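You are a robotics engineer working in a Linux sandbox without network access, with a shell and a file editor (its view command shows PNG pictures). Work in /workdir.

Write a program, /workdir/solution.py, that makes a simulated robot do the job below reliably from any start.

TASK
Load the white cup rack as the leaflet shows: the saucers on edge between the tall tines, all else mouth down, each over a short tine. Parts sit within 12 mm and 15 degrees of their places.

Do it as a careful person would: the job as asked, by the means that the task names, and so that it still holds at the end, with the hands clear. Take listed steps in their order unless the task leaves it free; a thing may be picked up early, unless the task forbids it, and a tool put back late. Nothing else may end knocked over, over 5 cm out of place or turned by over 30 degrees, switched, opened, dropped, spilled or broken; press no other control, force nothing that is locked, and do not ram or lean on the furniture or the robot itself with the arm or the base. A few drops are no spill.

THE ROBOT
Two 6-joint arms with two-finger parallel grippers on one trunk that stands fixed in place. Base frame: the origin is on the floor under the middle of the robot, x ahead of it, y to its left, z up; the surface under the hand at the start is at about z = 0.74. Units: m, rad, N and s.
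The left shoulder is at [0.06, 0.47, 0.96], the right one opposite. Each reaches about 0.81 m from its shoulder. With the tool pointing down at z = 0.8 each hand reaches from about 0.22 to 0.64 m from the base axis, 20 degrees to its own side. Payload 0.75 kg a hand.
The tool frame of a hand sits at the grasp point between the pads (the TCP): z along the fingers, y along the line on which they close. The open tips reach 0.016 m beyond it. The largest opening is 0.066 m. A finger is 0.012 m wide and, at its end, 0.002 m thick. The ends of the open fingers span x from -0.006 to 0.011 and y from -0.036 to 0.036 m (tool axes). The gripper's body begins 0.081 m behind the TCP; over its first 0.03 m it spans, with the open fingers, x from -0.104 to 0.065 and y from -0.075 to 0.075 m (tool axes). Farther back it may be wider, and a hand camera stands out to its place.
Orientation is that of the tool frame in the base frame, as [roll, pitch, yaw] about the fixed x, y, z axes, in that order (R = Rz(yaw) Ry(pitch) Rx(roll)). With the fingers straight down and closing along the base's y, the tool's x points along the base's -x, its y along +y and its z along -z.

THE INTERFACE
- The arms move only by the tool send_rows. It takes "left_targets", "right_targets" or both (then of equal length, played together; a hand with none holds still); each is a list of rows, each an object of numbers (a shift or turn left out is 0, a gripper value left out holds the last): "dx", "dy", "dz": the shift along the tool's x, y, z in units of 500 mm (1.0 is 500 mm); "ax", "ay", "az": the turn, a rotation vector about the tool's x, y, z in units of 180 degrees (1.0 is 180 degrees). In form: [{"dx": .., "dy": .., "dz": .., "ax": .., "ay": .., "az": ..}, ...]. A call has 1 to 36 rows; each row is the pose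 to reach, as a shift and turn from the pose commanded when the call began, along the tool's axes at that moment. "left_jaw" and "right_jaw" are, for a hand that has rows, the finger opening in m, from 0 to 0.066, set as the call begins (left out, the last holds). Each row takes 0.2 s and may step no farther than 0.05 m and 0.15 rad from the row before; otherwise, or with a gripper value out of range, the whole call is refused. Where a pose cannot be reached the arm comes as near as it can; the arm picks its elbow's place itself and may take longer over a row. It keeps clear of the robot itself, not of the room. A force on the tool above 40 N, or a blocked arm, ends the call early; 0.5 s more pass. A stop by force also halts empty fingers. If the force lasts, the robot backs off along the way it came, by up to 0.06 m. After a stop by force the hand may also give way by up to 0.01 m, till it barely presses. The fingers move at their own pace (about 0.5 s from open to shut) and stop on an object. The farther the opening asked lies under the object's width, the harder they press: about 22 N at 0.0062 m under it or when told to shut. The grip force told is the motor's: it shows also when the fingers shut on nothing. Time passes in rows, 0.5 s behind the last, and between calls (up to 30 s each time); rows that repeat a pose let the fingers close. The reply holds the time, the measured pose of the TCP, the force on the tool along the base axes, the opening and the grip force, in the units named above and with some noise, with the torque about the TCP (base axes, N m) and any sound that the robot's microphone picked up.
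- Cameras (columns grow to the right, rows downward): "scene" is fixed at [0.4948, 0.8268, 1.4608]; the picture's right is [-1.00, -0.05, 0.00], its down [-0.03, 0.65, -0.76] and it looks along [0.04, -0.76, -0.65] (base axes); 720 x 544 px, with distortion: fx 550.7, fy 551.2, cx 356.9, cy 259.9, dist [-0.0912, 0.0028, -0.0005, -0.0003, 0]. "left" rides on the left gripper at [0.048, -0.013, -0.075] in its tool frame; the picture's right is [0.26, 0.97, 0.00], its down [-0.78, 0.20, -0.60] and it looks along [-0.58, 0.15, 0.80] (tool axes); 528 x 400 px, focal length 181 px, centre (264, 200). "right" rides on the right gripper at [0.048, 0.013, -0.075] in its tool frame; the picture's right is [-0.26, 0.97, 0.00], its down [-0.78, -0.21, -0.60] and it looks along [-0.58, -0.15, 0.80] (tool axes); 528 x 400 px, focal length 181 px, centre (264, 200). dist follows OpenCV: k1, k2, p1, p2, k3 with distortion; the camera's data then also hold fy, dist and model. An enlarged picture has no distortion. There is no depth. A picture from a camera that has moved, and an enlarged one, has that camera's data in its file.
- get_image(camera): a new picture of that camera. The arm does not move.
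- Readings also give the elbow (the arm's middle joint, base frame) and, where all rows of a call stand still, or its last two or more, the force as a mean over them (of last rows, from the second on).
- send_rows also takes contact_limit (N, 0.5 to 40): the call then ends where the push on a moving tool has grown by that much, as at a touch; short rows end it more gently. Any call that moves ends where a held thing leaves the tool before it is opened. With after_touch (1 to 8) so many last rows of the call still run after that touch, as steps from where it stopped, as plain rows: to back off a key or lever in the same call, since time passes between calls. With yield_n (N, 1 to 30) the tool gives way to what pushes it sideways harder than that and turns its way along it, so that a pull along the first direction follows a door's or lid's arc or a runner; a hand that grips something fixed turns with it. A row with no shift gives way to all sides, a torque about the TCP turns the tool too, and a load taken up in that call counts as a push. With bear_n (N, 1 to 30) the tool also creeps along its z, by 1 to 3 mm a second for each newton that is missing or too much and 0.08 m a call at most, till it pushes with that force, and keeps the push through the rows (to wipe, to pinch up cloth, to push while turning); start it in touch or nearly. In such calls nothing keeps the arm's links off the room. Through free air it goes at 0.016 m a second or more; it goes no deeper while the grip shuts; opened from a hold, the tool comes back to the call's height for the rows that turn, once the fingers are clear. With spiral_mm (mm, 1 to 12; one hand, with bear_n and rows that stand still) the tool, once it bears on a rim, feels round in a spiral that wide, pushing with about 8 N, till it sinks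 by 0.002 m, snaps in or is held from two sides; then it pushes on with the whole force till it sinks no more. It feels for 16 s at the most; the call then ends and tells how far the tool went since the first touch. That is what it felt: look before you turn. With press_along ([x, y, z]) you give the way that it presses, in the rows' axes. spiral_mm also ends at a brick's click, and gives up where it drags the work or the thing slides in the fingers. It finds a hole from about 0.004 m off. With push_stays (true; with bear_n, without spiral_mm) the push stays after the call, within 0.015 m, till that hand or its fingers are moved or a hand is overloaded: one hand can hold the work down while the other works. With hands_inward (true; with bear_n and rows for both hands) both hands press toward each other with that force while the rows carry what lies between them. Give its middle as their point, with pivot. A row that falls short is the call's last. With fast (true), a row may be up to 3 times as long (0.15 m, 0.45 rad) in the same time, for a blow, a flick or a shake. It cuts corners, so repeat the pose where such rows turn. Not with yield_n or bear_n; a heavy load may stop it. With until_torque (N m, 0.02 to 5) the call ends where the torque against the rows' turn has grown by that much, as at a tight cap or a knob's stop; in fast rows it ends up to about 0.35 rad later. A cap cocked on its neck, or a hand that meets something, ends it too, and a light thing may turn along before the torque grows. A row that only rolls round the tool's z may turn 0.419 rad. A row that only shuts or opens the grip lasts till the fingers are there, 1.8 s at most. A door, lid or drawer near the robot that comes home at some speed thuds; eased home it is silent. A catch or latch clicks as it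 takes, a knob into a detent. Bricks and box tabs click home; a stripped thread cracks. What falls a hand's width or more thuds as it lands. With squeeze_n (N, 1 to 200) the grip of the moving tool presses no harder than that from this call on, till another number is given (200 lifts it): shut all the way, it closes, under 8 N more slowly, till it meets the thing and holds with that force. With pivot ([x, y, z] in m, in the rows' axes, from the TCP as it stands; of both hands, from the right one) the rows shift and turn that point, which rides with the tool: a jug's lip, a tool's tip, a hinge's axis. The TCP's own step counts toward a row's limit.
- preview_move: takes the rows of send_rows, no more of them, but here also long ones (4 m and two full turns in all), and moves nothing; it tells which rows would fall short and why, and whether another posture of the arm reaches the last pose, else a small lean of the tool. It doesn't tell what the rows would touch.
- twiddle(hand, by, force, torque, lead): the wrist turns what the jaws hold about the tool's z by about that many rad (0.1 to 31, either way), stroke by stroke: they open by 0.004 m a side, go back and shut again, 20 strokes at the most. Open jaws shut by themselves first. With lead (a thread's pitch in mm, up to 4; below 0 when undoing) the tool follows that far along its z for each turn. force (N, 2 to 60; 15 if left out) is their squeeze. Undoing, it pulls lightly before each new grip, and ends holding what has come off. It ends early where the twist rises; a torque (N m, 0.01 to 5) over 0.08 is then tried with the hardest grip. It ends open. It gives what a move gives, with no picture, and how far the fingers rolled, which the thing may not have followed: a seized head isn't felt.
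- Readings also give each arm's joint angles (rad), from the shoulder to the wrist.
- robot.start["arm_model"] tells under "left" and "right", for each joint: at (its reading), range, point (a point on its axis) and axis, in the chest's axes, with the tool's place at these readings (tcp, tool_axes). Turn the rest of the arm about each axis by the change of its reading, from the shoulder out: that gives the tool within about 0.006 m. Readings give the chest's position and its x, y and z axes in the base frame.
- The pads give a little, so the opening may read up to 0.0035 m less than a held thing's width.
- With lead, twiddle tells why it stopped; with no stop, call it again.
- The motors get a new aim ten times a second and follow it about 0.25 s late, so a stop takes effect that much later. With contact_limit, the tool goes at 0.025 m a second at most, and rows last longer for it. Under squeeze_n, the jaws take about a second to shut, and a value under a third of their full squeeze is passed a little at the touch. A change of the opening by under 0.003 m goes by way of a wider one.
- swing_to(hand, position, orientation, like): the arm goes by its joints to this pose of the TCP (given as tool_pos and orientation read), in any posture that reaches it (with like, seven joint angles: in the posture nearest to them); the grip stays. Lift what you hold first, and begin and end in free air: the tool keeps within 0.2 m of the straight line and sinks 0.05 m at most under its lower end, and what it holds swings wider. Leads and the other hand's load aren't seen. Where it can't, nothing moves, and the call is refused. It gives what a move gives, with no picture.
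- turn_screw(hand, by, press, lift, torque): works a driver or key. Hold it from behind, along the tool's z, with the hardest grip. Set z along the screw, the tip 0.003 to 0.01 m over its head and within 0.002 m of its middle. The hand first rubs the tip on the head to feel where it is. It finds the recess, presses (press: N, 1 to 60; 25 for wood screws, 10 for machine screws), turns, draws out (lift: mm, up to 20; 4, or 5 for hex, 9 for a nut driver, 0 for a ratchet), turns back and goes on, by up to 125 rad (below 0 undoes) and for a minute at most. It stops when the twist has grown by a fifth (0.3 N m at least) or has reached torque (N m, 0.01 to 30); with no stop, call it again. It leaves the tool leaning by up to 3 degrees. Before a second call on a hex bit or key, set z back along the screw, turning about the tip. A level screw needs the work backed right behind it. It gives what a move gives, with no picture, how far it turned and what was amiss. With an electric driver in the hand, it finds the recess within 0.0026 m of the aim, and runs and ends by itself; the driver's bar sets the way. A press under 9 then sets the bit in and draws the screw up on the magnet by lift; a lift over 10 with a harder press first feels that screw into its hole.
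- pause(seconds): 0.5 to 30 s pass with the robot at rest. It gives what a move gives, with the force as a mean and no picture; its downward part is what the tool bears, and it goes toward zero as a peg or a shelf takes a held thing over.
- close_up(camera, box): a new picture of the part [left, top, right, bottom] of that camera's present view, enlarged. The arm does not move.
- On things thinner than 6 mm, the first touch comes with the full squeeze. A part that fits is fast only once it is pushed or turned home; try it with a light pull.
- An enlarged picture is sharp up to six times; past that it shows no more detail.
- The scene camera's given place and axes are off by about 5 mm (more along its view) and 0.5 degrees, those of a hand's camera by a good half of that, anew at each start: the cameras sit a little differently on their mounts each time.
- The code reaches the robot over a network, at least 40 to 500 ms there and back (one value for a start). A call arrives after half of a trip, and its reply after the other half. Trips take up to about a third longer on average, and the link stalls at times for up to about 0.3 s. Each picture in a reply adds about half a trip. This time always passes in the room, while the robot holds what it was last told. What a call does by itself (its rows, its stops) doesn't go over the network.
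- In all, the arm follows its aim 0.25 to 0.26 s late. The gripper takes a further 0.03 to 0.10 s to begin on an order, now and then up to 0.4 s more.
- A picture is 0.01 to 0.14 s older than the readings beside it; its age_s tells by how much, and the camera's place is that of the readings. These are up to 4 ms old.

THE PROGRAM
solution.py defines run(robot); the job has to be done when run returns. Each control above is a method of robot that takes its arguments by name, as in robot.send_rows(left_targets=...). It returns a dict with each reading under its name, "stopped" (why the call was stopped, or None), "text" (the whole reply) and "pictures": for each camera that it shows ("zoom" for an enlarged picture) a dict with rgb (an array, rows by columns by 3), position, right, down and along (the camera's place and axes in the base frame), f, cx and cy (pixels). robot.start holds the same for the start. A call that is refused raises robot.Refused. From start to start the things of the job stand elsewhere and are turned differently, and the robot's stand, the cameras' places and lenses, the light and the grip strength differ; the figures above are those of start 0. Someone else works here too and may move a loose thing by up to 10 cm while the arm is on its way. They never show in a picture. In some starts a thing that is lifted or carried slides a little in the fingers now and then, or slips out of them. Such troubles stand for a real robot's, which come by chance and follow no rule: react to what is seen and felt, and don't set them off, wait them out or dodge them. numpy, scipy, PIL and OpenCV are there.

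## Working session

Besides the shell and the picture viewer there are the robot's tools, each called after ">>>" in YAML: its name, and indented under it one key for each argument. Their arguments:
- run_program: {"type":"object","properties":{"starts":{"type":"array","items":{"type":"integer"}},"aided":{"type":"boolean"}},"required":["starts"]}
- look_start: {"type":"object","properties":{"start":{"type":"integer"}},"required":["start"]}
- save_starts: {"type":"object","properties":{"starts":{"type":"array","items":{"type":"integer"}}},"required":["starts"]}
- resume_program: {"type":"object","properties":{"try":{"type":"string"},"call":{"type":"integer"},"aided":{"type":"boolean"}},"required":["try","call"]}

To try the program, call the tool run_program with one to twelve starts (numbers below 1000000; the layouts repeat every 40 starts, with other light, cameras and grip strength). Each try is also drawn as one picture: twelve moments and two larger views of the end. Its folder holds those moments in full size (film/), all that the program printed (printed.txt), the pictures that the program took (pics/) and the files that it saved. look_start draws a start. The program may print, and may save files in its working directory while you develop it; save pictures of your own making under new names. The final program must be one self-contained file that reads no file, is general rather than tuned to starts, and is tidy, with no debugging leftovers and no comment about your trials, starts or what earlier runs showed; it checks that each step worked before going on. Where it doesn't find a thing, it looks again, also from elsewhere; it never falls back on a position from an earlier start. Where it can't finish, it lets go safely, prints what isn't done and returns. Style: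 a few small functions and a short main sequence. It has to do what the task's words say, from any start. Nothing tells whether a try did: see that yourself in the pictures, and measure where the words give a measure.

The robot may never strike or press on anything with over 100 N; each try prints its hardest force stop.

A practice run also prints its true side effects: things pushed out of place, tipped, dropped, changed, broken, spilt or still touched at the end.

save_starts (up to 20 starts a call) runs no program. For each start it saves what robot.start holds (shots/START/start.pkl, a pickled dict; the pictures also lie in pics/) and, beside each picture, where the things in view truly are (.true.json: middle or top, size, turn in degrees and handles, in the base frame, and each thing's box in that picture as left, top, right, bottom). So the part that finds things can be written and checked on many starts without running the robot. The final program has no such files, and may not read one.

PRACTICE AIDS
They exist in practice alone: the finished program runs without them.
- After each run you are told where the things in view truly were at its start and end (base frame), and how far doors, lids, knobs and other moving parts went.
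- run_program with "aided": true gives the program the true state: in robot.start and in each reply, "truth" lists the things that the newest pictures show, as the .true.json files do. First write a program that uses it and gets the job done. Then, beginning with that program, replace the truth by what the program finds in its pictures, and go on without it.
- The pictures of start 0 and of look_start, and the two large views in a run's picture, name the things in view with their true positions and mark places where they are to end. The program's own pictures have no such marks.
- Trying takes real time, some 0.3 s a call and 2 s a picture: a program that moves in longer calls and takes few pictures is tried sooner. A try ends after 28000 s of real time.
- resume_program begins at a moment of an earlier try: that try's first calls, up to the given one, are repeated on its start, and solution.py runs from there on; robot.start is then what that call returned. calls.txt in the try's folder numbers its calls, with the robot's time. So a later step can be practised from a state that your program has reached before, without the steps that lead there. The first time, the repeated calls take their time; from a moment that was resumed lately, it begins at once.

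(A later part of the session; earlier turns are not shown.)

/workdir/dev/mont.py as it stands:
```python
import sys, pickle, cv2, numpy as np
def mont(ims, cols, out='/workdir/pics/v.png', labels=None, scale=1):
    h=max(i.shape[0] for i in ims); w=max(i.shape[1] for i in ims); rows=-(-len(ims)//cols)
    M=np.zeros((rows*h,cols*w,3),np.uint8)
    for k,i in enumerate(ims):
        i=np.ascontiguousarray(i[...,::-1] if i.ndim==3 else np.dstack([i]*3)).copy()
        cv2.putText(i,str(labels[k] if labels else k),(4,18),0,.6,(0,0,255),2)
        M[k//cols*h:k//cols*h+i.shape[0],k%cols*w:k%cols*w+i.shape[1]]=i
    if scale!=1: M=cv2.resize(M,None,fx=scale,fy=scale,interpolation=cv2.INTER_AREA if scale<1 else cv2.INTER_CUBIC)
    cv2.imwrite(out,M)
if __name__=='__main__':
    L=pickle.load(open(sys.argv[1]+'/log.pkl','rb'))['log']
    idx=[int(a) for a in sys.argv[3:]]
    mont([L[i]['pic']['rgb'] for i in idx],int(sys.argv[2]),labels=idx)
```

View /workdir/pics/v.png

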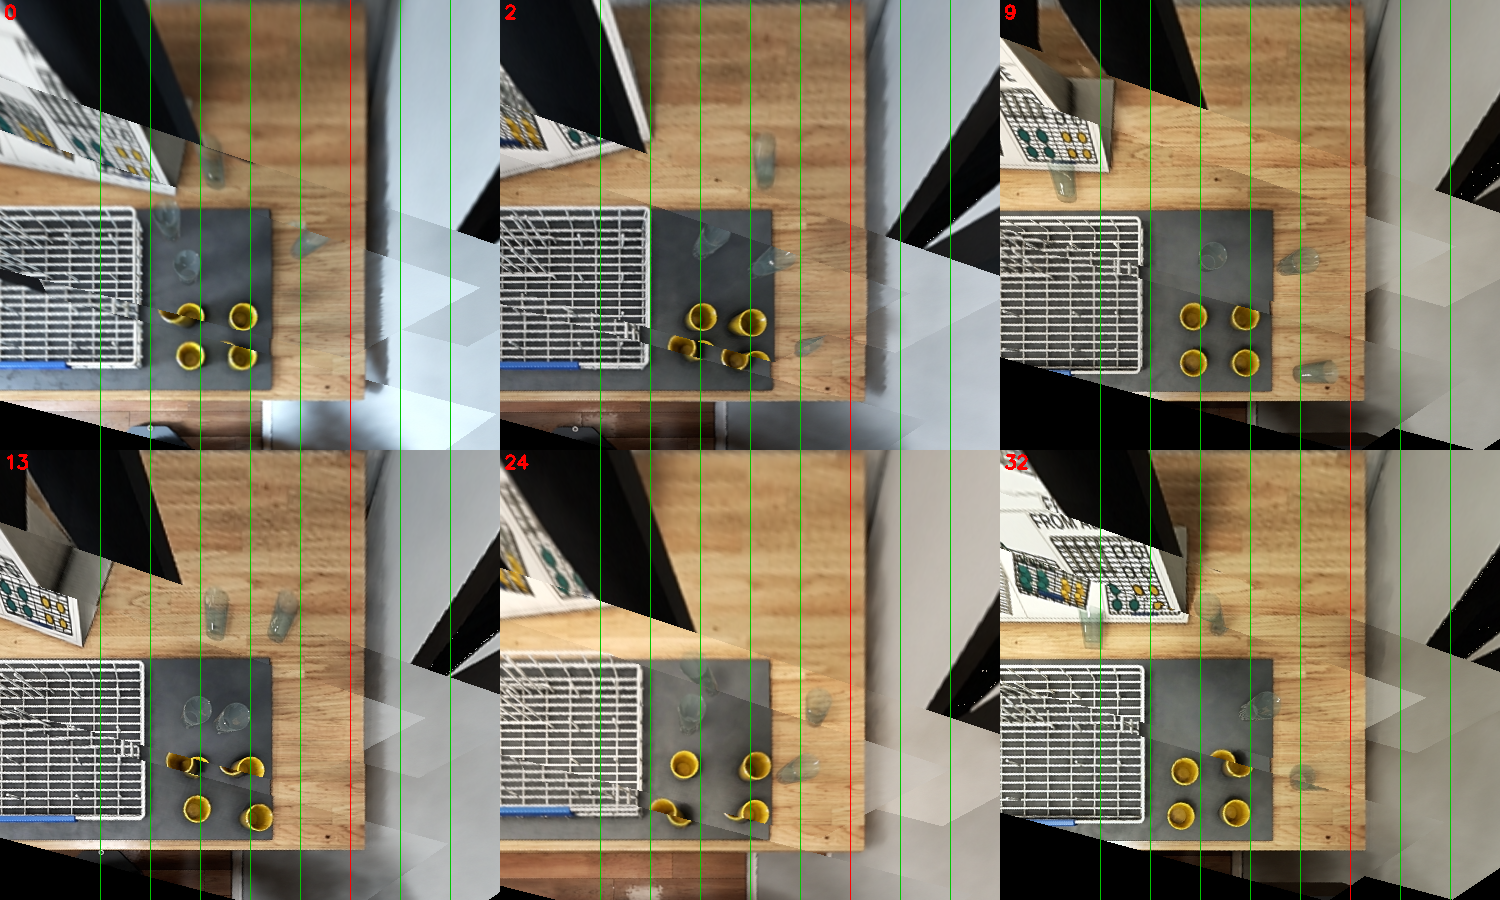

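```bash
cd /workdir; ls; ls src dev runs; wc -l src/*.py dev/*
```

```text
__pycache__
dev
layouts.txt
pics
runs
shots
solution.py
src
start0
dev:
P.pkl
base.py
data.py
e1.py
e2.py
e3.py
e4.py
e5.py
e6.py
e7.py
lib.py
mk.sh
mont.py
poses.pkl
poses2.pkl
poses3.pkl
rackfit.py
rec.py
t1.py
t10.py
t11.py
t12.py
t13.py
t2.py
t3.py
t4.py
t5.py
t6.py
t7.py
t8.py
t9.py

runs:
002_start1
004_start0
005_start0
006_start0
007_start0
007_start1
008_start3
009_start0
009_start1
010_start1
011_start1
012_start0
012_start13
012_start2
012_start21
012_start24
012_start26
012_start27
012_start31
012_start32
012_start38
012_start5
012_start9

src:
10_geom.py
20_view.py
25_hand.py
30_arm.py
40_rack.py
50_calib.py
   106 src/10_geom.py
    40 src/20_view.py
    31 src/25_hand.py
   133 src/30_arm.py
   108 src/40_rack.py
    79 src/50_calib.py
    72 dev/P.pkl
   114 dev/base.py
    11 dev/data.py
    21 dev/e1.py
    44 dev/e2.py
    35 dev/e3.py
    17 dev/e4.py
    17 dev/e5.py
    39 dev/e6.py
    31 dev/e7.py
    29 dev/lib.py
     3 dev/mk.sh
    14 dev/mont.py
    31 dev/poses.pkl
    33 dev/poses2.pkl
   329 dev/poses3.pkl
    71 dev/rackfit.py
    52 dev/rec.py
    21 dev/t1.py
    13 dev/t10.py
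     8 dev/t11.py
    14 dev/t12.py
    14 dev/t13.py
    12 dev/t2.py
    42 dev/t3.py
    27 dev/t4.py
    27 dev/t5.py
    18 dev/t6.py
    11 dev/t7.py
    13 dev/t8.py
    12 dev/t9.py
  1692 total
```

```bash
cd /workdir; cat src/10_geom.py src/20_view.py src/25_hand.py src/30_arm.py
```

```text
"""Load the cup rack: saucers into the slots, cups, glasses and egg cups mouth down over their tines."""
from itertools import product

import cv2
import numpy as np
from scipy.optimize import least_squares
from scipy.spatial import cKDTree
from scipy.spatial.transform import Rotation

X, Y, Z = np.eye(3)


class Trouble(Exception):
    """A step did not work."""


# ---------------------------------------------------------------- geometry; most of it works on stacks, too

def length(v):
    return np.linalg.norm(v, axis=-1)


def unit(v):
    return np.asarray(v) / length(v)[..., None]


def turn(vector):
    """Rotation matrix of a rotation vector."""
    vector = np.array(vector, float)
    return Rotation.from_rotvec(vector.reshape(-1, 3)).as_matrix().reshape(vector.shape + (3,))


def turn_of(matrix):
    return Rotation.from_matrix(matrix).as_rotvec()


def angle(a, b):
    return np.arccos(np.clip((unit(a) * unit(b)).sum(-1), -1, 1))


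def pose(rotation, position=(0, 0, 0)):
    out = np.zeros(np.broadcast_shapes(np.shape(rotation)[:-2], np.shape(position)[:-1]) + (4, 4))
    out[..., :3, :3], out[..., :3, 3], out[..., 3, 3] = rotation, position, 1
    return out


def spun(axis, angles):
    """Poses turned about an axis."""
    return pose(turn(np.multiply.outer(angles, axis)))


def small(six):
    """Pose of a shift and a rotation vector."""
    return pose(turn(six[..., 3:]), six[..., :3])


def frame(position, z, y):
    """Pose with the given z axis and its y axis as near to y as can be."""
    z, y = np.broadcast_arrays(unit(z), y)
    x = unit(np.cross(y, z))
    return pose(np.stack([x, np.cross(z, x), z], -1), position)


def shifted(where, by):
    return pose(where[..., :3, :3], where[..., :3, 3] + by)


def backed(tool, by):
    """A tool pose drawn back along its fingers."""
    return shifted(tool, -by * tool[..., :3, 2])


def apply(where, points):
    origin = where[..., :3, 3] if np.ndim(points) == 1 else where[..., None, :3, 3]
    return np.asarray(points) @ np.swapaxes(where[..., :3, :3], -1, -2) + origin


def inverse(where):
    return np.linalg.inv(where)


def between(a, b, step, step_turn):
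    """Evenly spaced poses from a (left out) to b."""
    shift, spin = b[:3, 3] - a[:3, 3], turn_of(b[:3, :3] @ a[:3, :3].T)
    count = int(np.ceil(max(length(shift) / step, length(spin) / step_turn, 1)))
    share = np.arange(1, count + 1)[:, None] / count
    return pose(turn(spin * share) @ a[:3, :3], a[:3, 3] + shift * share)


def circle(count):
    return np.arange(count) * 2 * np.pi / count


def ring(count):
    """Unit vectors round the z axis."""
    return np.column_stack([np.cos(circle(count)), np.sin(circle(count)), np.zeros(count)])


def segment(a, b, spacing):
    return np.linspace(a, b, int(length(np.subtract(b, a)) / spacing) + 2)


def box(low, high, spacing):
    """Points on the faces of a box."""
    points = np.array(list(product(*(segment([a], [b], spacing)[:, 0] for a, b in zip(low, high)))))
    return points[(np.isclose(points, low) | np.isclose(points, high)).any(1)]

# ---------------------------------------------------------------- pictures

class View:
    """A hand camera's picture and its pose: `told` as read, `pose` as believed."""

    def __init__(self, picture):
        self.rgb = picture["rgb"]
        self.focal, self.centre = picture["f"], np.array([picture["cx"], picture["cy"]])
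        self.told = self.pose = frame(picture["position"], picture["along"], picture["down"])

    def project(self, points, camera=None):
        """Pixels of points; those behind the camera fall far outside the picture."""
        local = apply(inverse(self.pose if camera is None else camera), points)
        return self.centre + self.focal * local[..., :2] / np.maximum(local[..., 2:], 1e-4)

    def on_plane(self, pixels, height):
        """Where the rays of these pixels meet a level plane."""
        rays = np.column_stack([(pixels - self.centre) / self.focal, np.ones(len(pixels))]) @ self.pose[:3, :3].T
        return self.pose[:3, 3] + rays * (height - self.pose[2, 3]) / np.minimum(rays[:, 2:], -1e-3)

    def holds(self, pixels, margin=2):
        return ((pixels > margin) & (pixels < np.array(self.rgb.shape[1::-1]) - 1 - margin)).all(-1)

    def scale(self, points):
        """Pixels per metre at these points."""
        return self.focal / np.maximum((points - self.pose[:3, 3]) @ self.pose[:3, 2], 0.02)

    def chroma(self, blur):
        """Logarithms of the red, green and blue layers."""
        return np.moveaxis(np.log(cv2.GaussianBlur(self.rgb.astype(np.float32), (0, 0), blur) + 8), 2, 0)


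def sample(layer, pixels):
    """Values of a picture layer at any array of pixels; NaN outside the picture."""
    flat = np.clip(pixels.reshape(-1, 2), -9, 9999).astype(np.float32)
    padded = np.vstack([flat, np.zeros((-len(flat) % 1024, 2), np.float32)]).reshape(-1, 1024, 2)
    values = cv2.remap(layer, padded, None, cv2.INTER_LINEAR, borderValue=np.nan) if len(flat) else flat
    return values.ravel()[:len(flat)].reshape(pixels.shape[:-1])


# ---------------------------------------------------------------- the gripper's shape

OPEN = 0.066
PAD = np.array([0.0025, 0, 0.008])  # middle of the pads in the tool's frame
FINGER = np.array([[16, -3, 8, 0, 2.5], [0, -6, 11, 0.5, 9], [-20, -13, 17, 2, 19], [-40, -22, 27, 3, 29],
                   [-50, -26, 31, 4, 30], [-76, -19, 22, 6, 28]]) / 1000  # z, x from and to, y inside and outside
BODY_BOXES = np.array([[[-22, -77, -102], [24, 77, -77]], [[24, -26, -94], [58, 26, -73]],
                       [[-36, -24, -230], [24, 24, -102]], [[-111, -22, -142], [-36, 22, -96]]]) / 1000
BODY = np.vstack([box(low, high, 0.011) for low, high in BODY_BOXES])


def finger_points():
    """Points on the surface of a finger whose inner face lies at y = 0."""
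    points = []
    for z in np.r_[np.arange(0.016, -0.03, -0.005), np.arange(-0.036, -0.077, -0.008)]:
        left, right, inner, outer = (np.interp(-z, -FINGER[:, 0], column) for column in FINGER.T[1:])
        corners = np.array([[left, inner, z], [right, inner, z], [right, outer, z], [left, outer, z]])
        points += [segment(a, b, 0.007)[1:] for a, b in zip(corners, np.roll(corners, 1, 0))]
    return np.vstack(points)


FINGER_POINTS = finger_points()


def fingers(opening):
    return [(FINGER_POINTS + Y * opening / 2) * [1, side, 1] for side in (1, -1)]


def gripper(opening):
    return np.vstack(fingers(opening) + [BODY])

# ---------------------------------------------------------------- arms

UPPER_ARM, FOREARM, HAND, ELBOW_BEND = 0.30594, 0.3, 0.1997, 0.1974
PLAY = np.array([0.0035, 0.0, 0.008, 0.005, 0.005, 0.004])  # by which friction holds each joint back
JOINT_STEP = np.array([0.06, 0.06, 0.08, 0.12, 0.12, 0.13])


class Arm:
    """One arm. Its poses are true ones: the joint readings corrected by the calibrated offsets."""

    def __init__(self, robot, side):
        self.robot, self.side, self.sign = robot, side, 1 if side == "left" else -1
        model = robot.start["arm_model"][side]
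        self.shoulder = np.add(robot.start["chest position"], model["point"][1])
        self.limits = np.delete(model["range"], 2, 0) + [0.12, -0.12]
        self.limits[2, 0], self.limits[4] = 0.42, (0.25, 1.9)  # neither a straight elbow nor a straight wrist
        self.offset = np.zeros(6)
        self.read(robot.start)
        self.aim, self.way, self.trim = self.reading.copy(), np.zeros(6), np.zeros(6)
        self.told_mount = self.mount = inverse(self.forward(self.reading)) @ View(robot.start["pictures"][side]).told

    def forward(self, q):
        """Tool pose at these joint angles."""
        q = np.asarray(q).T
        waist = shifted(spun(Z, -self.sign * q[0]), self.shoulder)
        elbow = waist @ spun(Y, q[1] + ELBOW_BEND) @ pose(np.eye(3), UPPER_ARM * Z)
        wrist = elbow @ spun(Y, q[2] - ELBOW_BEND) @ pose(np.eye(3), FOREARM * Z)
        return backed(wrist @ spun(Z, -self.sign * q[3]) @ spun(Y, q[4]) @ spun(Z, -self.sign * q[5]), -HAND)

    def solve(self, tool):
        """Joint angles for a tool pose, the elbow up and the wrist bent the usual way."""
        wrist = backed(tool, HAND)[..., :3, 3] - self.shoulder
        far, heading, slope = length(wrist), np.arctan2(wrist[..., 1], wrist[..., 0]), angle(wrist, Z)
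        upper = slope - np.arccos(np.minimum(1, (UPPER_ARM ** 2 + far ** 2 - FOREARM ** 2) / (2 * UPPER_ARM * far)))
        lower = slope + np.arccos(np.minimum(1, (FOREARM ** 2 + far ** 2 - UPPER_ARM ** 2) / (2 * FOREARM * far)))
        m = spun(Y, -lower) @ spun(Z, -heading) @ tool
        return np.stack([-self.sign * heading, upper - ELBOW_BEND, lower - upper + ELBOW_BEND,
                         -self.sign * np.arctan2(m[..., 1, 2], m[..., 0, 2]), np.arccos(m[..., 2, 2].clip(-1, 1)),
                         -self.sign * np.arctan2(m[..., 2, 1], -m[..., 2, 0])], -1)

    def ease(self, *tools):
        """By how much the joints keep off their limits on a short way through these poses; below 0 if they do not."""
        q = np.array([self.solve(tool) for tool in tools])
        room = np.minimum(q - self.limits[:, 0], self.limits[:, 1] - q).min((0, -1))
        return np.where(np.ptp(q, axis=0).max(-1) < 1.5, room, -1)

    def read(self, reply):
        self.reply, self.width = reply, reply[self.side + "_width"]
        self.reading = np.delete(reply[self.side + "_joint angles"], 2)

    @property
    def joints(self):
        return self.reading + self.offset

    @property
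    def pose(self):
        return self.forward(self.joints)

    def lead(self, q):
        """The command that brings the joints to q: it leads them on their present way, most when lifting."""
        reach = length((self.forward(q)[:3, 3] - self.shoulder)[:2])
        aim = q - self.offset + self.trim + PLAY * self.way
        aim[1:3] += [-0.015 - 0.045 * reach if self.way[1] < 0 else -0.007, -0.004]
        aim[2] = max(aim[2], 0.3)
        return aim

    def follow(self, path, jaw=None):
        """Send the arm along these true joint angles."""
        poses, last = [self.forward(self.aim)], self.joints
        for q in path:
            moving = np.abs(q - last) > 0.004
            self.way, last = np.where(moving, np.sign(q - last), self.way), np.where(moving, q, last)
            self.aim = self.lead(q)
            poses += list(between(poses[-1], self.forward(self.aim), 0.048, 0.145))
        self.send(poses + poses[-1:], jaw)

    def send(self, poses, jaw=None):
        """Command these poses; the first is the one commanded last."""
        for first in range(0, len(poses) - 1, 36):
            steps = inverse(poses[first]) @ poses[first + 1:first + 37]
            rows = [dict(zip(("dx", "dy", "dz", "ax", "ay", "az"), row))
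                    for row in np.column_stack([steps[:, :3, 3] / 0.5, turn_of(steps[:, :3, :3]) / np.pi]).tolist()]
            order = {self.side + "_targets": rows} | ({} if jaw is None else {self.side + "_jaw": float(jaw)})
            self.read(self.robot.send_rows(**order))
            if self.reply["stopped"]:
                self.aim, self.way, self.trim = self.reading.copy(), np.zeros(6), np.zeros(6)
                raise Trouble(f"the {self.side} arm was stopped: {self.reply['stopped']}")

    def line(self, goal, step=0.02):
        """Move the tool straight to a pose."""
        self.follow(self.solve(between(self.pose, goal, step, step * 3.5)))

    def swing(self, *postures, jaw=None):
        """Move joint by joint through these postures."""
        self.trim = np.zeros(6)
        self.follow(joint_path(self.joints, *postures), jaw)

    def miss(self, goal):
        return length(goal[:3, 3] - self.pose[:3, 3])

    def settle(self, goal, within=0.002, tries=3):
        """Trim the command until the tool stands at a pose that it is close to."""
        q = self.solve(goal)
        for _ in range(tries):
            if self.miss(goal) < within:
                break
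            before, self.trim = self.forward(self.aim), self.trim + 0.7 * (q - self.joints)
            self.aim = self.lead(q)
            self.send([before, *between(before, self.forward(self.aim), 0.048, 0.145)])

    def jaw(self, opening, rest=4):
        self.send([self.forward(self.aim)] * (rest + 1), opening)

    def camera(self, view, offset=None, mount=None):
        """True pose of the hand's camera when a picture was taken."""
        q = self.solve(view.told @ inverse(self.told_mount))
        return self.forward(q + (self.offset if offset is None else offset)) @ (self.mount if mount is None else mount)

    def look(self, box=None):
        """A picture of the hand's camera, or an enlarged part of it."""
        if box is None:
            view = View(self.robot.get_image(camera=self.side)["pictures"][self.side])
        else:
            view = View(self.robot.close_up(camera=self.side, box=box)["pictures"]["zoom"])
        view.pose = self.camera(view)
        return view


def joint_path(*postures):
    """Small, even steps of the joints from the first posture (left out) through the others."""
    return np.vstack([np.linspace(a, b, int(np.abs((b - a) / JOINT_STEP).max()) + 2)[1:]
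                      for a, b in zip(postures, postures[1:])])
```

```bash
cd /workdir; cat src/40_rack.py src/50_calib.py; cat dev/mk.sh dev/rec.py dev/lib.py
```

```text
# ---------------------------------------------------------------- the rack as a measuring rule

TABLE, MAT, RACK_FLOOR = 0.740, 0.748, 0.008
WIRE, GRID = 0.004, (0.0165, 0.0455)
SLOTS = [np.array([0.0743, 0.0125 + 0.045 * i, RACK_FLOOR]) for i in range(4)]
HANDLE = np.array([-0.1415, 0, 0.056])


def rack_wires():
    """Points on the rack's wires in its own frame, the wires' directions, and which repeat with the grid."""
    wires = [((16.5 * i, -175, 6), (16.5 * i, 175, 6)) for i in range(-8, 9)]
    wires += [((-130, 45.5 * i, 2), (130, 45.5 * i, 2)) for i in range(-4, 5)]
    floor = len(wires)
    for side in (-1, 1):
        for z in (28, 52):
            wires += [((-130, side * 186.3, z), (130, side * 186.3, z)),
                      ((side * 140.2, -175, z), (side * 140.2, 175, z))]
        wires += [((x, 1000 * s[1] + side * 10.1, 30), (x, 1000 * s[1] + side * 10.1, 86))
                  for x in (49.5, 99) for s in SLOTS]
    points, ways, repeats = [], [], []
    for i, (a, b) in enumerate(np.array(wires) / 1000):
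        count = int(np.linalg.norm(b - a) / 0.008)
        points += list(np.linspace(a, b, count))
        ways += [unit(b - a)] * count
        repeats += [i < floor] * count
    return np.array(points), np.array(ways), np.array(repeats)


WIRES, WIRE_WAYS, IN_GRID = rack_wires()


def match_wires(view, camera, search):
    """Wire points seen within `search` metres of where a camera at that pose in the rack's frame expects them.

    Gives their indices, their pixels, the wires' normals in the picture and the wires' widths there."""
    pixels = view.project(WIRES, camera)
    index = np.flatnonzero(view.holds(pixels, 4))
    points, pixels = WIRES[index], pixels[index]
    sideways = unit(np.cross(WIRE_WAYS[index], points - camera[:3, 3]))
    normals = unit(view.project(points + WIRE_WAYS[index] * 1e-3, camera) - pixels + 1e-9)[:, ::-1] * [1, -1]
    widths = np.abs(((view.project(points + sideways * WIRE, camera) - pixels) * normals).sum(1))[:, None]
    steps = np.linspace(-1, 1, 41) * search / WIRE * widths
    white = view.rgb.min(2).astype(np.float32)
    left, *core, right = [sample(white, pixels[:, None] + normals[:, None] * (steps + o)[..., None])
                          for o in (-np.maximum(0.9 * widths, 2), -0.3 * widths, 0.3 * widths,
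                                    np.maximum(0.9 * widths, 2))]
    ridge = np.nan_to_num(np.mean(core, 0) - (left + right) / 2)
    rows, best = np.arange(len(index)), ridge.argmax(1)
    clear = (ridge - 0.2 * np.minimum(left, right) - 0.6 * np.abs(left - right))[rows, best] > 6
    good = clear & (best > 0) & (best < 40)
    return index[good], (pixels + normals * steps[rows, best][:, None])[good], normals[good], widths[good, 0]


def fit_rack(view, camera, searches=(0.006, 0.004, 0.0025)):
    """Refine a camera's pose in the rack's frame; also gives how many wire points agree."""
    for search in searches:
        index, pixels, normals, widths = match_wires(view, camera, search)
        if len(index) < 40:
            return camera, 0

        def misses(d):
            off = ((view.project(WIRES[index], camera @ small(d)) - pixels) * normals).sum(1)
            return np.r_[off * WIRE / widths, 0.1 * d[:3]] * 1000

        fit = least_squares(misses, np.zeros(6), loss="cauchy", f_scale=150 * search, x_scale=0.01, max_nfev=10)
        camera = camera @ small(fit.x)
    return camera, (np.abs(fit.fun[:-3]) < 0.8).sum()


def handle_blobs(view):
    """Pixels of the largest blue patches, one of which may be the rack's handle."""
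    red, green, blue = view.chroma(0.7)
    mask = (blue - red > 0.6) & (blue - green > 0.3) & (blue > 3.8)
    count, labels, stats, _ = cv2.connectedComponentsWithStats(mask.astype(np.uint8))
    largest = 1 + np.argsort(-stats[1:, cv2.CC_STAT_AREA])[:3]
    return [np.argwhere(labels == i)[:, ::-1] for i in largest if stats[i, cv2.CC_STAT_AREA] > 40]


def rack_by_handle(view, blob):
    """Rough pose of the rack if this patch is its handle, else None."""
    points = view.on_plane(blob, MAT + HANDLE[2])
    _, _, (along, across) = np.linalg.svd(points[:, :2] - points[:, :2].mean(0), full_matrices=False)
    span = points[:, :2] @ along
    if not 0.1 < np.ptp(span) < 0.19:
        return None
    middle = along * (span.min() + span.max()) / 2 + across * np.median(points[:, :2] @ across)
    return frame(np.r_[middle, MAT + HANDLE[2]], Z, np.r_[along * np.sign(along[1]), 0]) @ pose(np.eye(3), -HANDLE)


def lock_rack(view):
    """The camera's pose in the rack's frame, sought round the handle; and how many wire points agree."""
    lines = cv2.morphologyEx(view.rgb.min(2), cv2.MORPH_TOPHAT, np.ones((9, 9), np.uint8)).clip(0, 80)
    lines = lines.astype(np.float32)
    lines = cv2.GaussianBlur(lines, (0, 0), 1.0) - 0.8 * cv2.GaussianBlur(lines, (0, 0), 5)
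    steps = np.linspace(-1, 1, 9)
    trials = np.stack(np.meshgrid(steps, steps, steps, steps), -1).reshape(-1, 4) * [0.1, 0.1, 0.06, 0.12]
    spins, fits = turn(trials[:, :3]), [(None, 0)]
    for rack in (rack_by_handle(view, blob) for blob in handle_blobs(view)):
        if rack is None:
            continue
        camera = inverse(rack) @ view.pose
        seen = (WIRES[::5] - HANDLE) @ spins + (HANDLE - camera[:3, 3]) * (1 + trials[:, 3, None, None])
        score = np.nansum(sample(lines, view.project(seen, pose(camera[:3, :3]))), 1)
        for best in np.argsort(-score)[:3]:
            place = HANDLE + spins[best] @ (camera[:3, 3] - HANDLE) * (1 + trials[best, 3])
            fits.append(fit_rack(view, pose(spins[best] @ camera[:3, :3], place), (0.008, 0.006, 0.004, 0.0025)))
    return max(fits, key=lambda fit: fit[1])

# ---------------------------------------------------------------- calibration

MARKS = np.array([[x, y, 0.02] for x in (-0.12, 0.12) for y in (-0.16, 0.16)])
DOUBT = np.r_[[0.05] * 6, 0.003, 0.003, 0.008, [0.006] * 3]  # of the joints' offsets and the camera's mount


def park(arm):
    arm.swing(arm.solve(frame([0.3, arm.sign * 0.47, 1.08], -Z, Y)))


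def gazes(arm, target, distances, slopes, lowest):
    """Reachable tool poses, no lower than a height, from which the camera has a free view of a point."""
    distance, slope, around, roll = np.array(list(product(distances, np.radians(slopes), circle(16), circle(12)))).T
    eyes = shifted(spun(Z, around) @ spun(Y, -np.pi / 2 - slope) @ spun(Z, roll), target)
    tools = backed(eyes, distance[:, None]) @ pose(turn(0.1 * Y)) @ pose(np.eye(3), -arm.mount[:3, 3])
    return tools[(tools[:, 2, 3] > lowest) & (arm.ease(tools) > 0.1)]


def most_varied(postures, count):
    """Some of the postures, as far apart as can be."""
    scaled = postures / (postures.std(0) + 0.05)
    chosen = [length(scaled - scaled.mean(0)).argmin()]
    while len(chosen) < count:
        chosen.append(length(scaled[:, None] - scaled[chosen]).min(1).argmax())
    return sorted(postures[chosen], key=lambda q: q[5])


def fit_arms(arms, rack, sights):
    """Fit both arms' offsets, their cameras' mounts and the rack's place to each arm's (view, camera in rack)."""
    def unpack(x):
        own = {arm: (d[:6], arm.told_mount @ small(d[6:])) for arm, d in zip(arms, x[:24].reshape(2, 12) * DOUBT)}
        return own, pose(turn(x[27] * Z), [x[24], x[25], MAT + 0.003 * x[26]])

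    def misses(x):
        own, place = unpack(x)
        racks = [arm.forward(joints[arm] + own[arm][0]) @ own[arm][1] @ seen[arm] for arm in arms]
        return (apply(inverse(place) @ np.vstack(racks), MARKS) - MARKS) * 1000

    joints = {arm: arm.solve([view.told for view, _ in sights[arm]] @ inverse(arm.told_mount)) for arm in arms}
    seen = {arm: inverse([camera for _, camera in sights[arm]]) for arm in arms}
    x = np.r_[np.zeros(24), rack[:2, 3], 0, turn_of(rack[:3, :3])[2]]
    for tolerance in (8, 3, 1.5):
        x = least_squares(lambda x: np.r_[misses(x).ravel(), 0.7 * x[:24], x[26]], x, loss="cauchy",
                          f_scale=tolerance, x_scale="jac", max_nfev=12).x
    own, rack = unpack(x)
    for arm in arms:
        arm.offset, arm.mount = own[arm]
    return rack, np.abs(misses(x)).max((1, 2))


def find_rack(arm):
    """Look for the rack from one place after another; gives its pose."""
    for x, y, z in ((0.36, 0.15, 1.08), (0.45, 0.22, 1.05), (0.3, 0.05, 1.05), (0.4, 0.4, 1.15)):
        arm.swing(arm.solve(frame([x, arm.sign * y, z], -Z, Y)))
        view = arm.look()
        camera, agreed = lock_rack(view)
        if agreed > 250:
            rack = view.pose @ inverse(camera)
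            return pose(turn(turn_of(rack[:3, :3])[2] * Z), np.r_[rack[:2, 3], MAT])
    raise Trouble("the rack was not found")


def calibrate(arms):
    """Learn how the arms truly stand by looking at the rack from many sides; gives the rack's pose."""
    views = {arm: [] for arm in arms}
    for arm in arms:
        rack = find_rack(arm)
        tools = gazes(arm, apply(rack, [-0.04, 0, 0]), (0.32, 0.39, 0.46), (35, 50, 65, 80), 0.99)
        for posture in most_varied(arm.solve(tools), 12):
            arm.swing(posture)
            views[arm].append(arm.look())
        park(arm)
    for sight in (lambda arm, view: lock_rack(view), lambda arm, view: fit_rack(view, inverse(rack) @ arm.camera(view))):
        sights = {arm: [(view, camera) for view in views[arm] for camera, agreed in [sight(arm, view)] if agreed > 250]
                  for arm in arms}
        rack, misses = fit_arms(arms, rack, sights)
        print(misses.round(1))
    return rack
#!/bin/bash
# usage: mk.sh experiment.py  -> solution.py = src modules + recorder + experiment
cd /workdir; cat src/[1-8]*.py dev/rec.py "$@" > solution.py; python3 -m py_compile solution.py && wc -l solution.py

# ---- development recorder
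import builtins, io, pickle, time, traceback
np.set_printoptions(precision=4, suppress=True, linewidth=200)
OUT = io.StringIO(); LOG = []; KEEP = {}
def print(*a): builtins.print(*a, file=OUT)
def diff(A, B): return np.r_[(B[:3, 3] - A[:3, 3]) * 1000, np.degrees(turn_of(B[:3, :3] @ A[:3, :3].T))].round(1)
class Rec:
    def __init__(s, robot): s.r, s.start, s.Refused, s.n, s.truth, s.t = robot, robot.start, robot.Refused, 0, None, 0
    def __getattr__(s, name):
        def call(**kw):
            out = getattr(s.r, name)(**kw); s.n += 1
            if out.get('pictures'): s.truth = out.get('truth')
            s.t = out.get('t', s.t)
            LOG.append((name, {k: v for k, v in kw.items() if 'targets' not in k}, out)); return out
        return call
def keep_cal(arms, rack): KEEP.update(rack=rack, cal={a.side: (a.offset, a.mount, a.told_mount) for a in arms})
def recorded(main):
    def run(robot):
        try: main(Rec(robot))
        except Exception: print(traceback.format_exc())
        open('out.txt', 'w').write(OUT.getvalue())
        pickle.dump(dict(log=LOG, start=robot.start, keep=KEEP), open('log.pkl', 'wb'))
    return run
def restore(robot, run):
    D = pickle.load(open('/workdir/runs/%s/log.pkl' % run, 'rb')); now = robot.start
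    robot.start = D['start']; arms = Arm(robot, 'left'), Arm(robot, 'right')
    for a in arms:
        a.offset, a.mount, a.told_mount = D['keep']['cal'][a.side]; a.read(now); a.aim = a.reading.copy()
    KEEP.update(rack=D['keep']['rack'], cal=D['keep']['cal'])
    sau = [t['centre'] for t in D['start']['truth'] if 'saucer' in t['name']]
    true_rack = pose(np.eye(3), [sau[0][0] - .090, max(t[1] for t in sau) - .399, MAT])
    KEEP['fix'] = D['keep']['rack'] @ inverse(true_rack)
    for a in arms: park(a)
    return arms, D['keep']['rack'], D['start']['truth']
def true_at(t): return apply(KEEP['fix'], t['centre'])
def tell(robot, arm, name, tag, cam=None):
    """truth of the thing nearest to the tool"""
    v = (cam or arm).look(); T = arm.pose
    c = [t for t in robot.truth if name in t['name']]
    if not c: print(tag, 'not in view'); return v
    t = min(c, key=lambda t: np.linalg.norm(true_at(t) - T[:3, 3]))
    print(tag, robot.n, 'in tool', (apply(inverse(T), true_at(t)) * 1000).round(1), 'at', t['centre'], 'yaw', t['yaw'], 'tilt', t['tilt'], 'w %.1f' % (arm.width * 1000), 'grip', arm.reply[arm.side + '_grasp_force'], 'tool z', T[:3, 2].round(2), 'y', T[:3, 1].round(2))
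    return v
def go(arm, G, tag=None, **kw):
    assert arm.ease(G) > 0, (tag, arm.solve(G))
    arm.line(G, **kw); a = diff(G, arm.pose); arm.settle(G)
    if tag: print(tag, a, diff(G, arm.pose))
def sw(arm, G):
    assert arm.ease(G) > 0, arm.solve(G)
    arm.swing(arm.solve(G))
def back(G, d): return shifted(G, -d * G[:3, 2])
import glob, sys, pickle, numpy as np
sys.path.insert(0,'/workdir/dev')
for f in sorted(glob.glob('/workdir/src/[1-8]*.py')): exec(compile(open(f).read(),f,'exec'))
import data
from mont import mont
np.set_printoptions(precision=4, suppress=True, linewidth=200)
def diff(A, B): return np.r_[(B[:3, 3] - A[:3, 3]) * 1000, np.degrees(turn_of(B[:3, :3] @ A[:3, :3].T))].round(1)
class Fake:
    def __init__(s,start): s.start=start
def dots(im,px,col=(255,0,0),r=1):
    for u in px.reshape(-1,2):
        if np.abs(u).max()<5000: cv2.circle(im,tuple(np.round(u).astype(int).tolist()),r,col,-1)
    return im
def pics(run):
    """(index, picture) of a recorded run"""
    D=data.log(run); return D,[(i,list(o['pictures'].values())[0]) for i,(n,k,o) in enumerate(D['log']) if o.get('pictures')]
def arms_of(D):
    A={s:Arm(Fake(D['start']),s) for s in ('left','right')}
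    for s,a in A.items(): a.offset,a.mount,a.told_mount=D['keep']['cal'][s]
    return A
def views_of(run):
    """D, arms, list of (side, tag, calibrated view)"""
    D=data.log(run); A=arms_of(D); out=[]
    for i,(side,tag) in D['keep']['tags'].items():
        v=View(list(D['log'][i][2]['pictures'].values())[0]); v.pose=A[side].camera(v); out.append((side,tag,v))
    return D,A,out
def fix_of(D):
    s=[t['centre'] for t in D['start']['truth'] if 'saucer' in t['name']]
    return D['keep']['rack']@inverse(pose(np.eye(3),[s[0][0]-.090,max(t[1] for t in s)-.399,MAT]))
```

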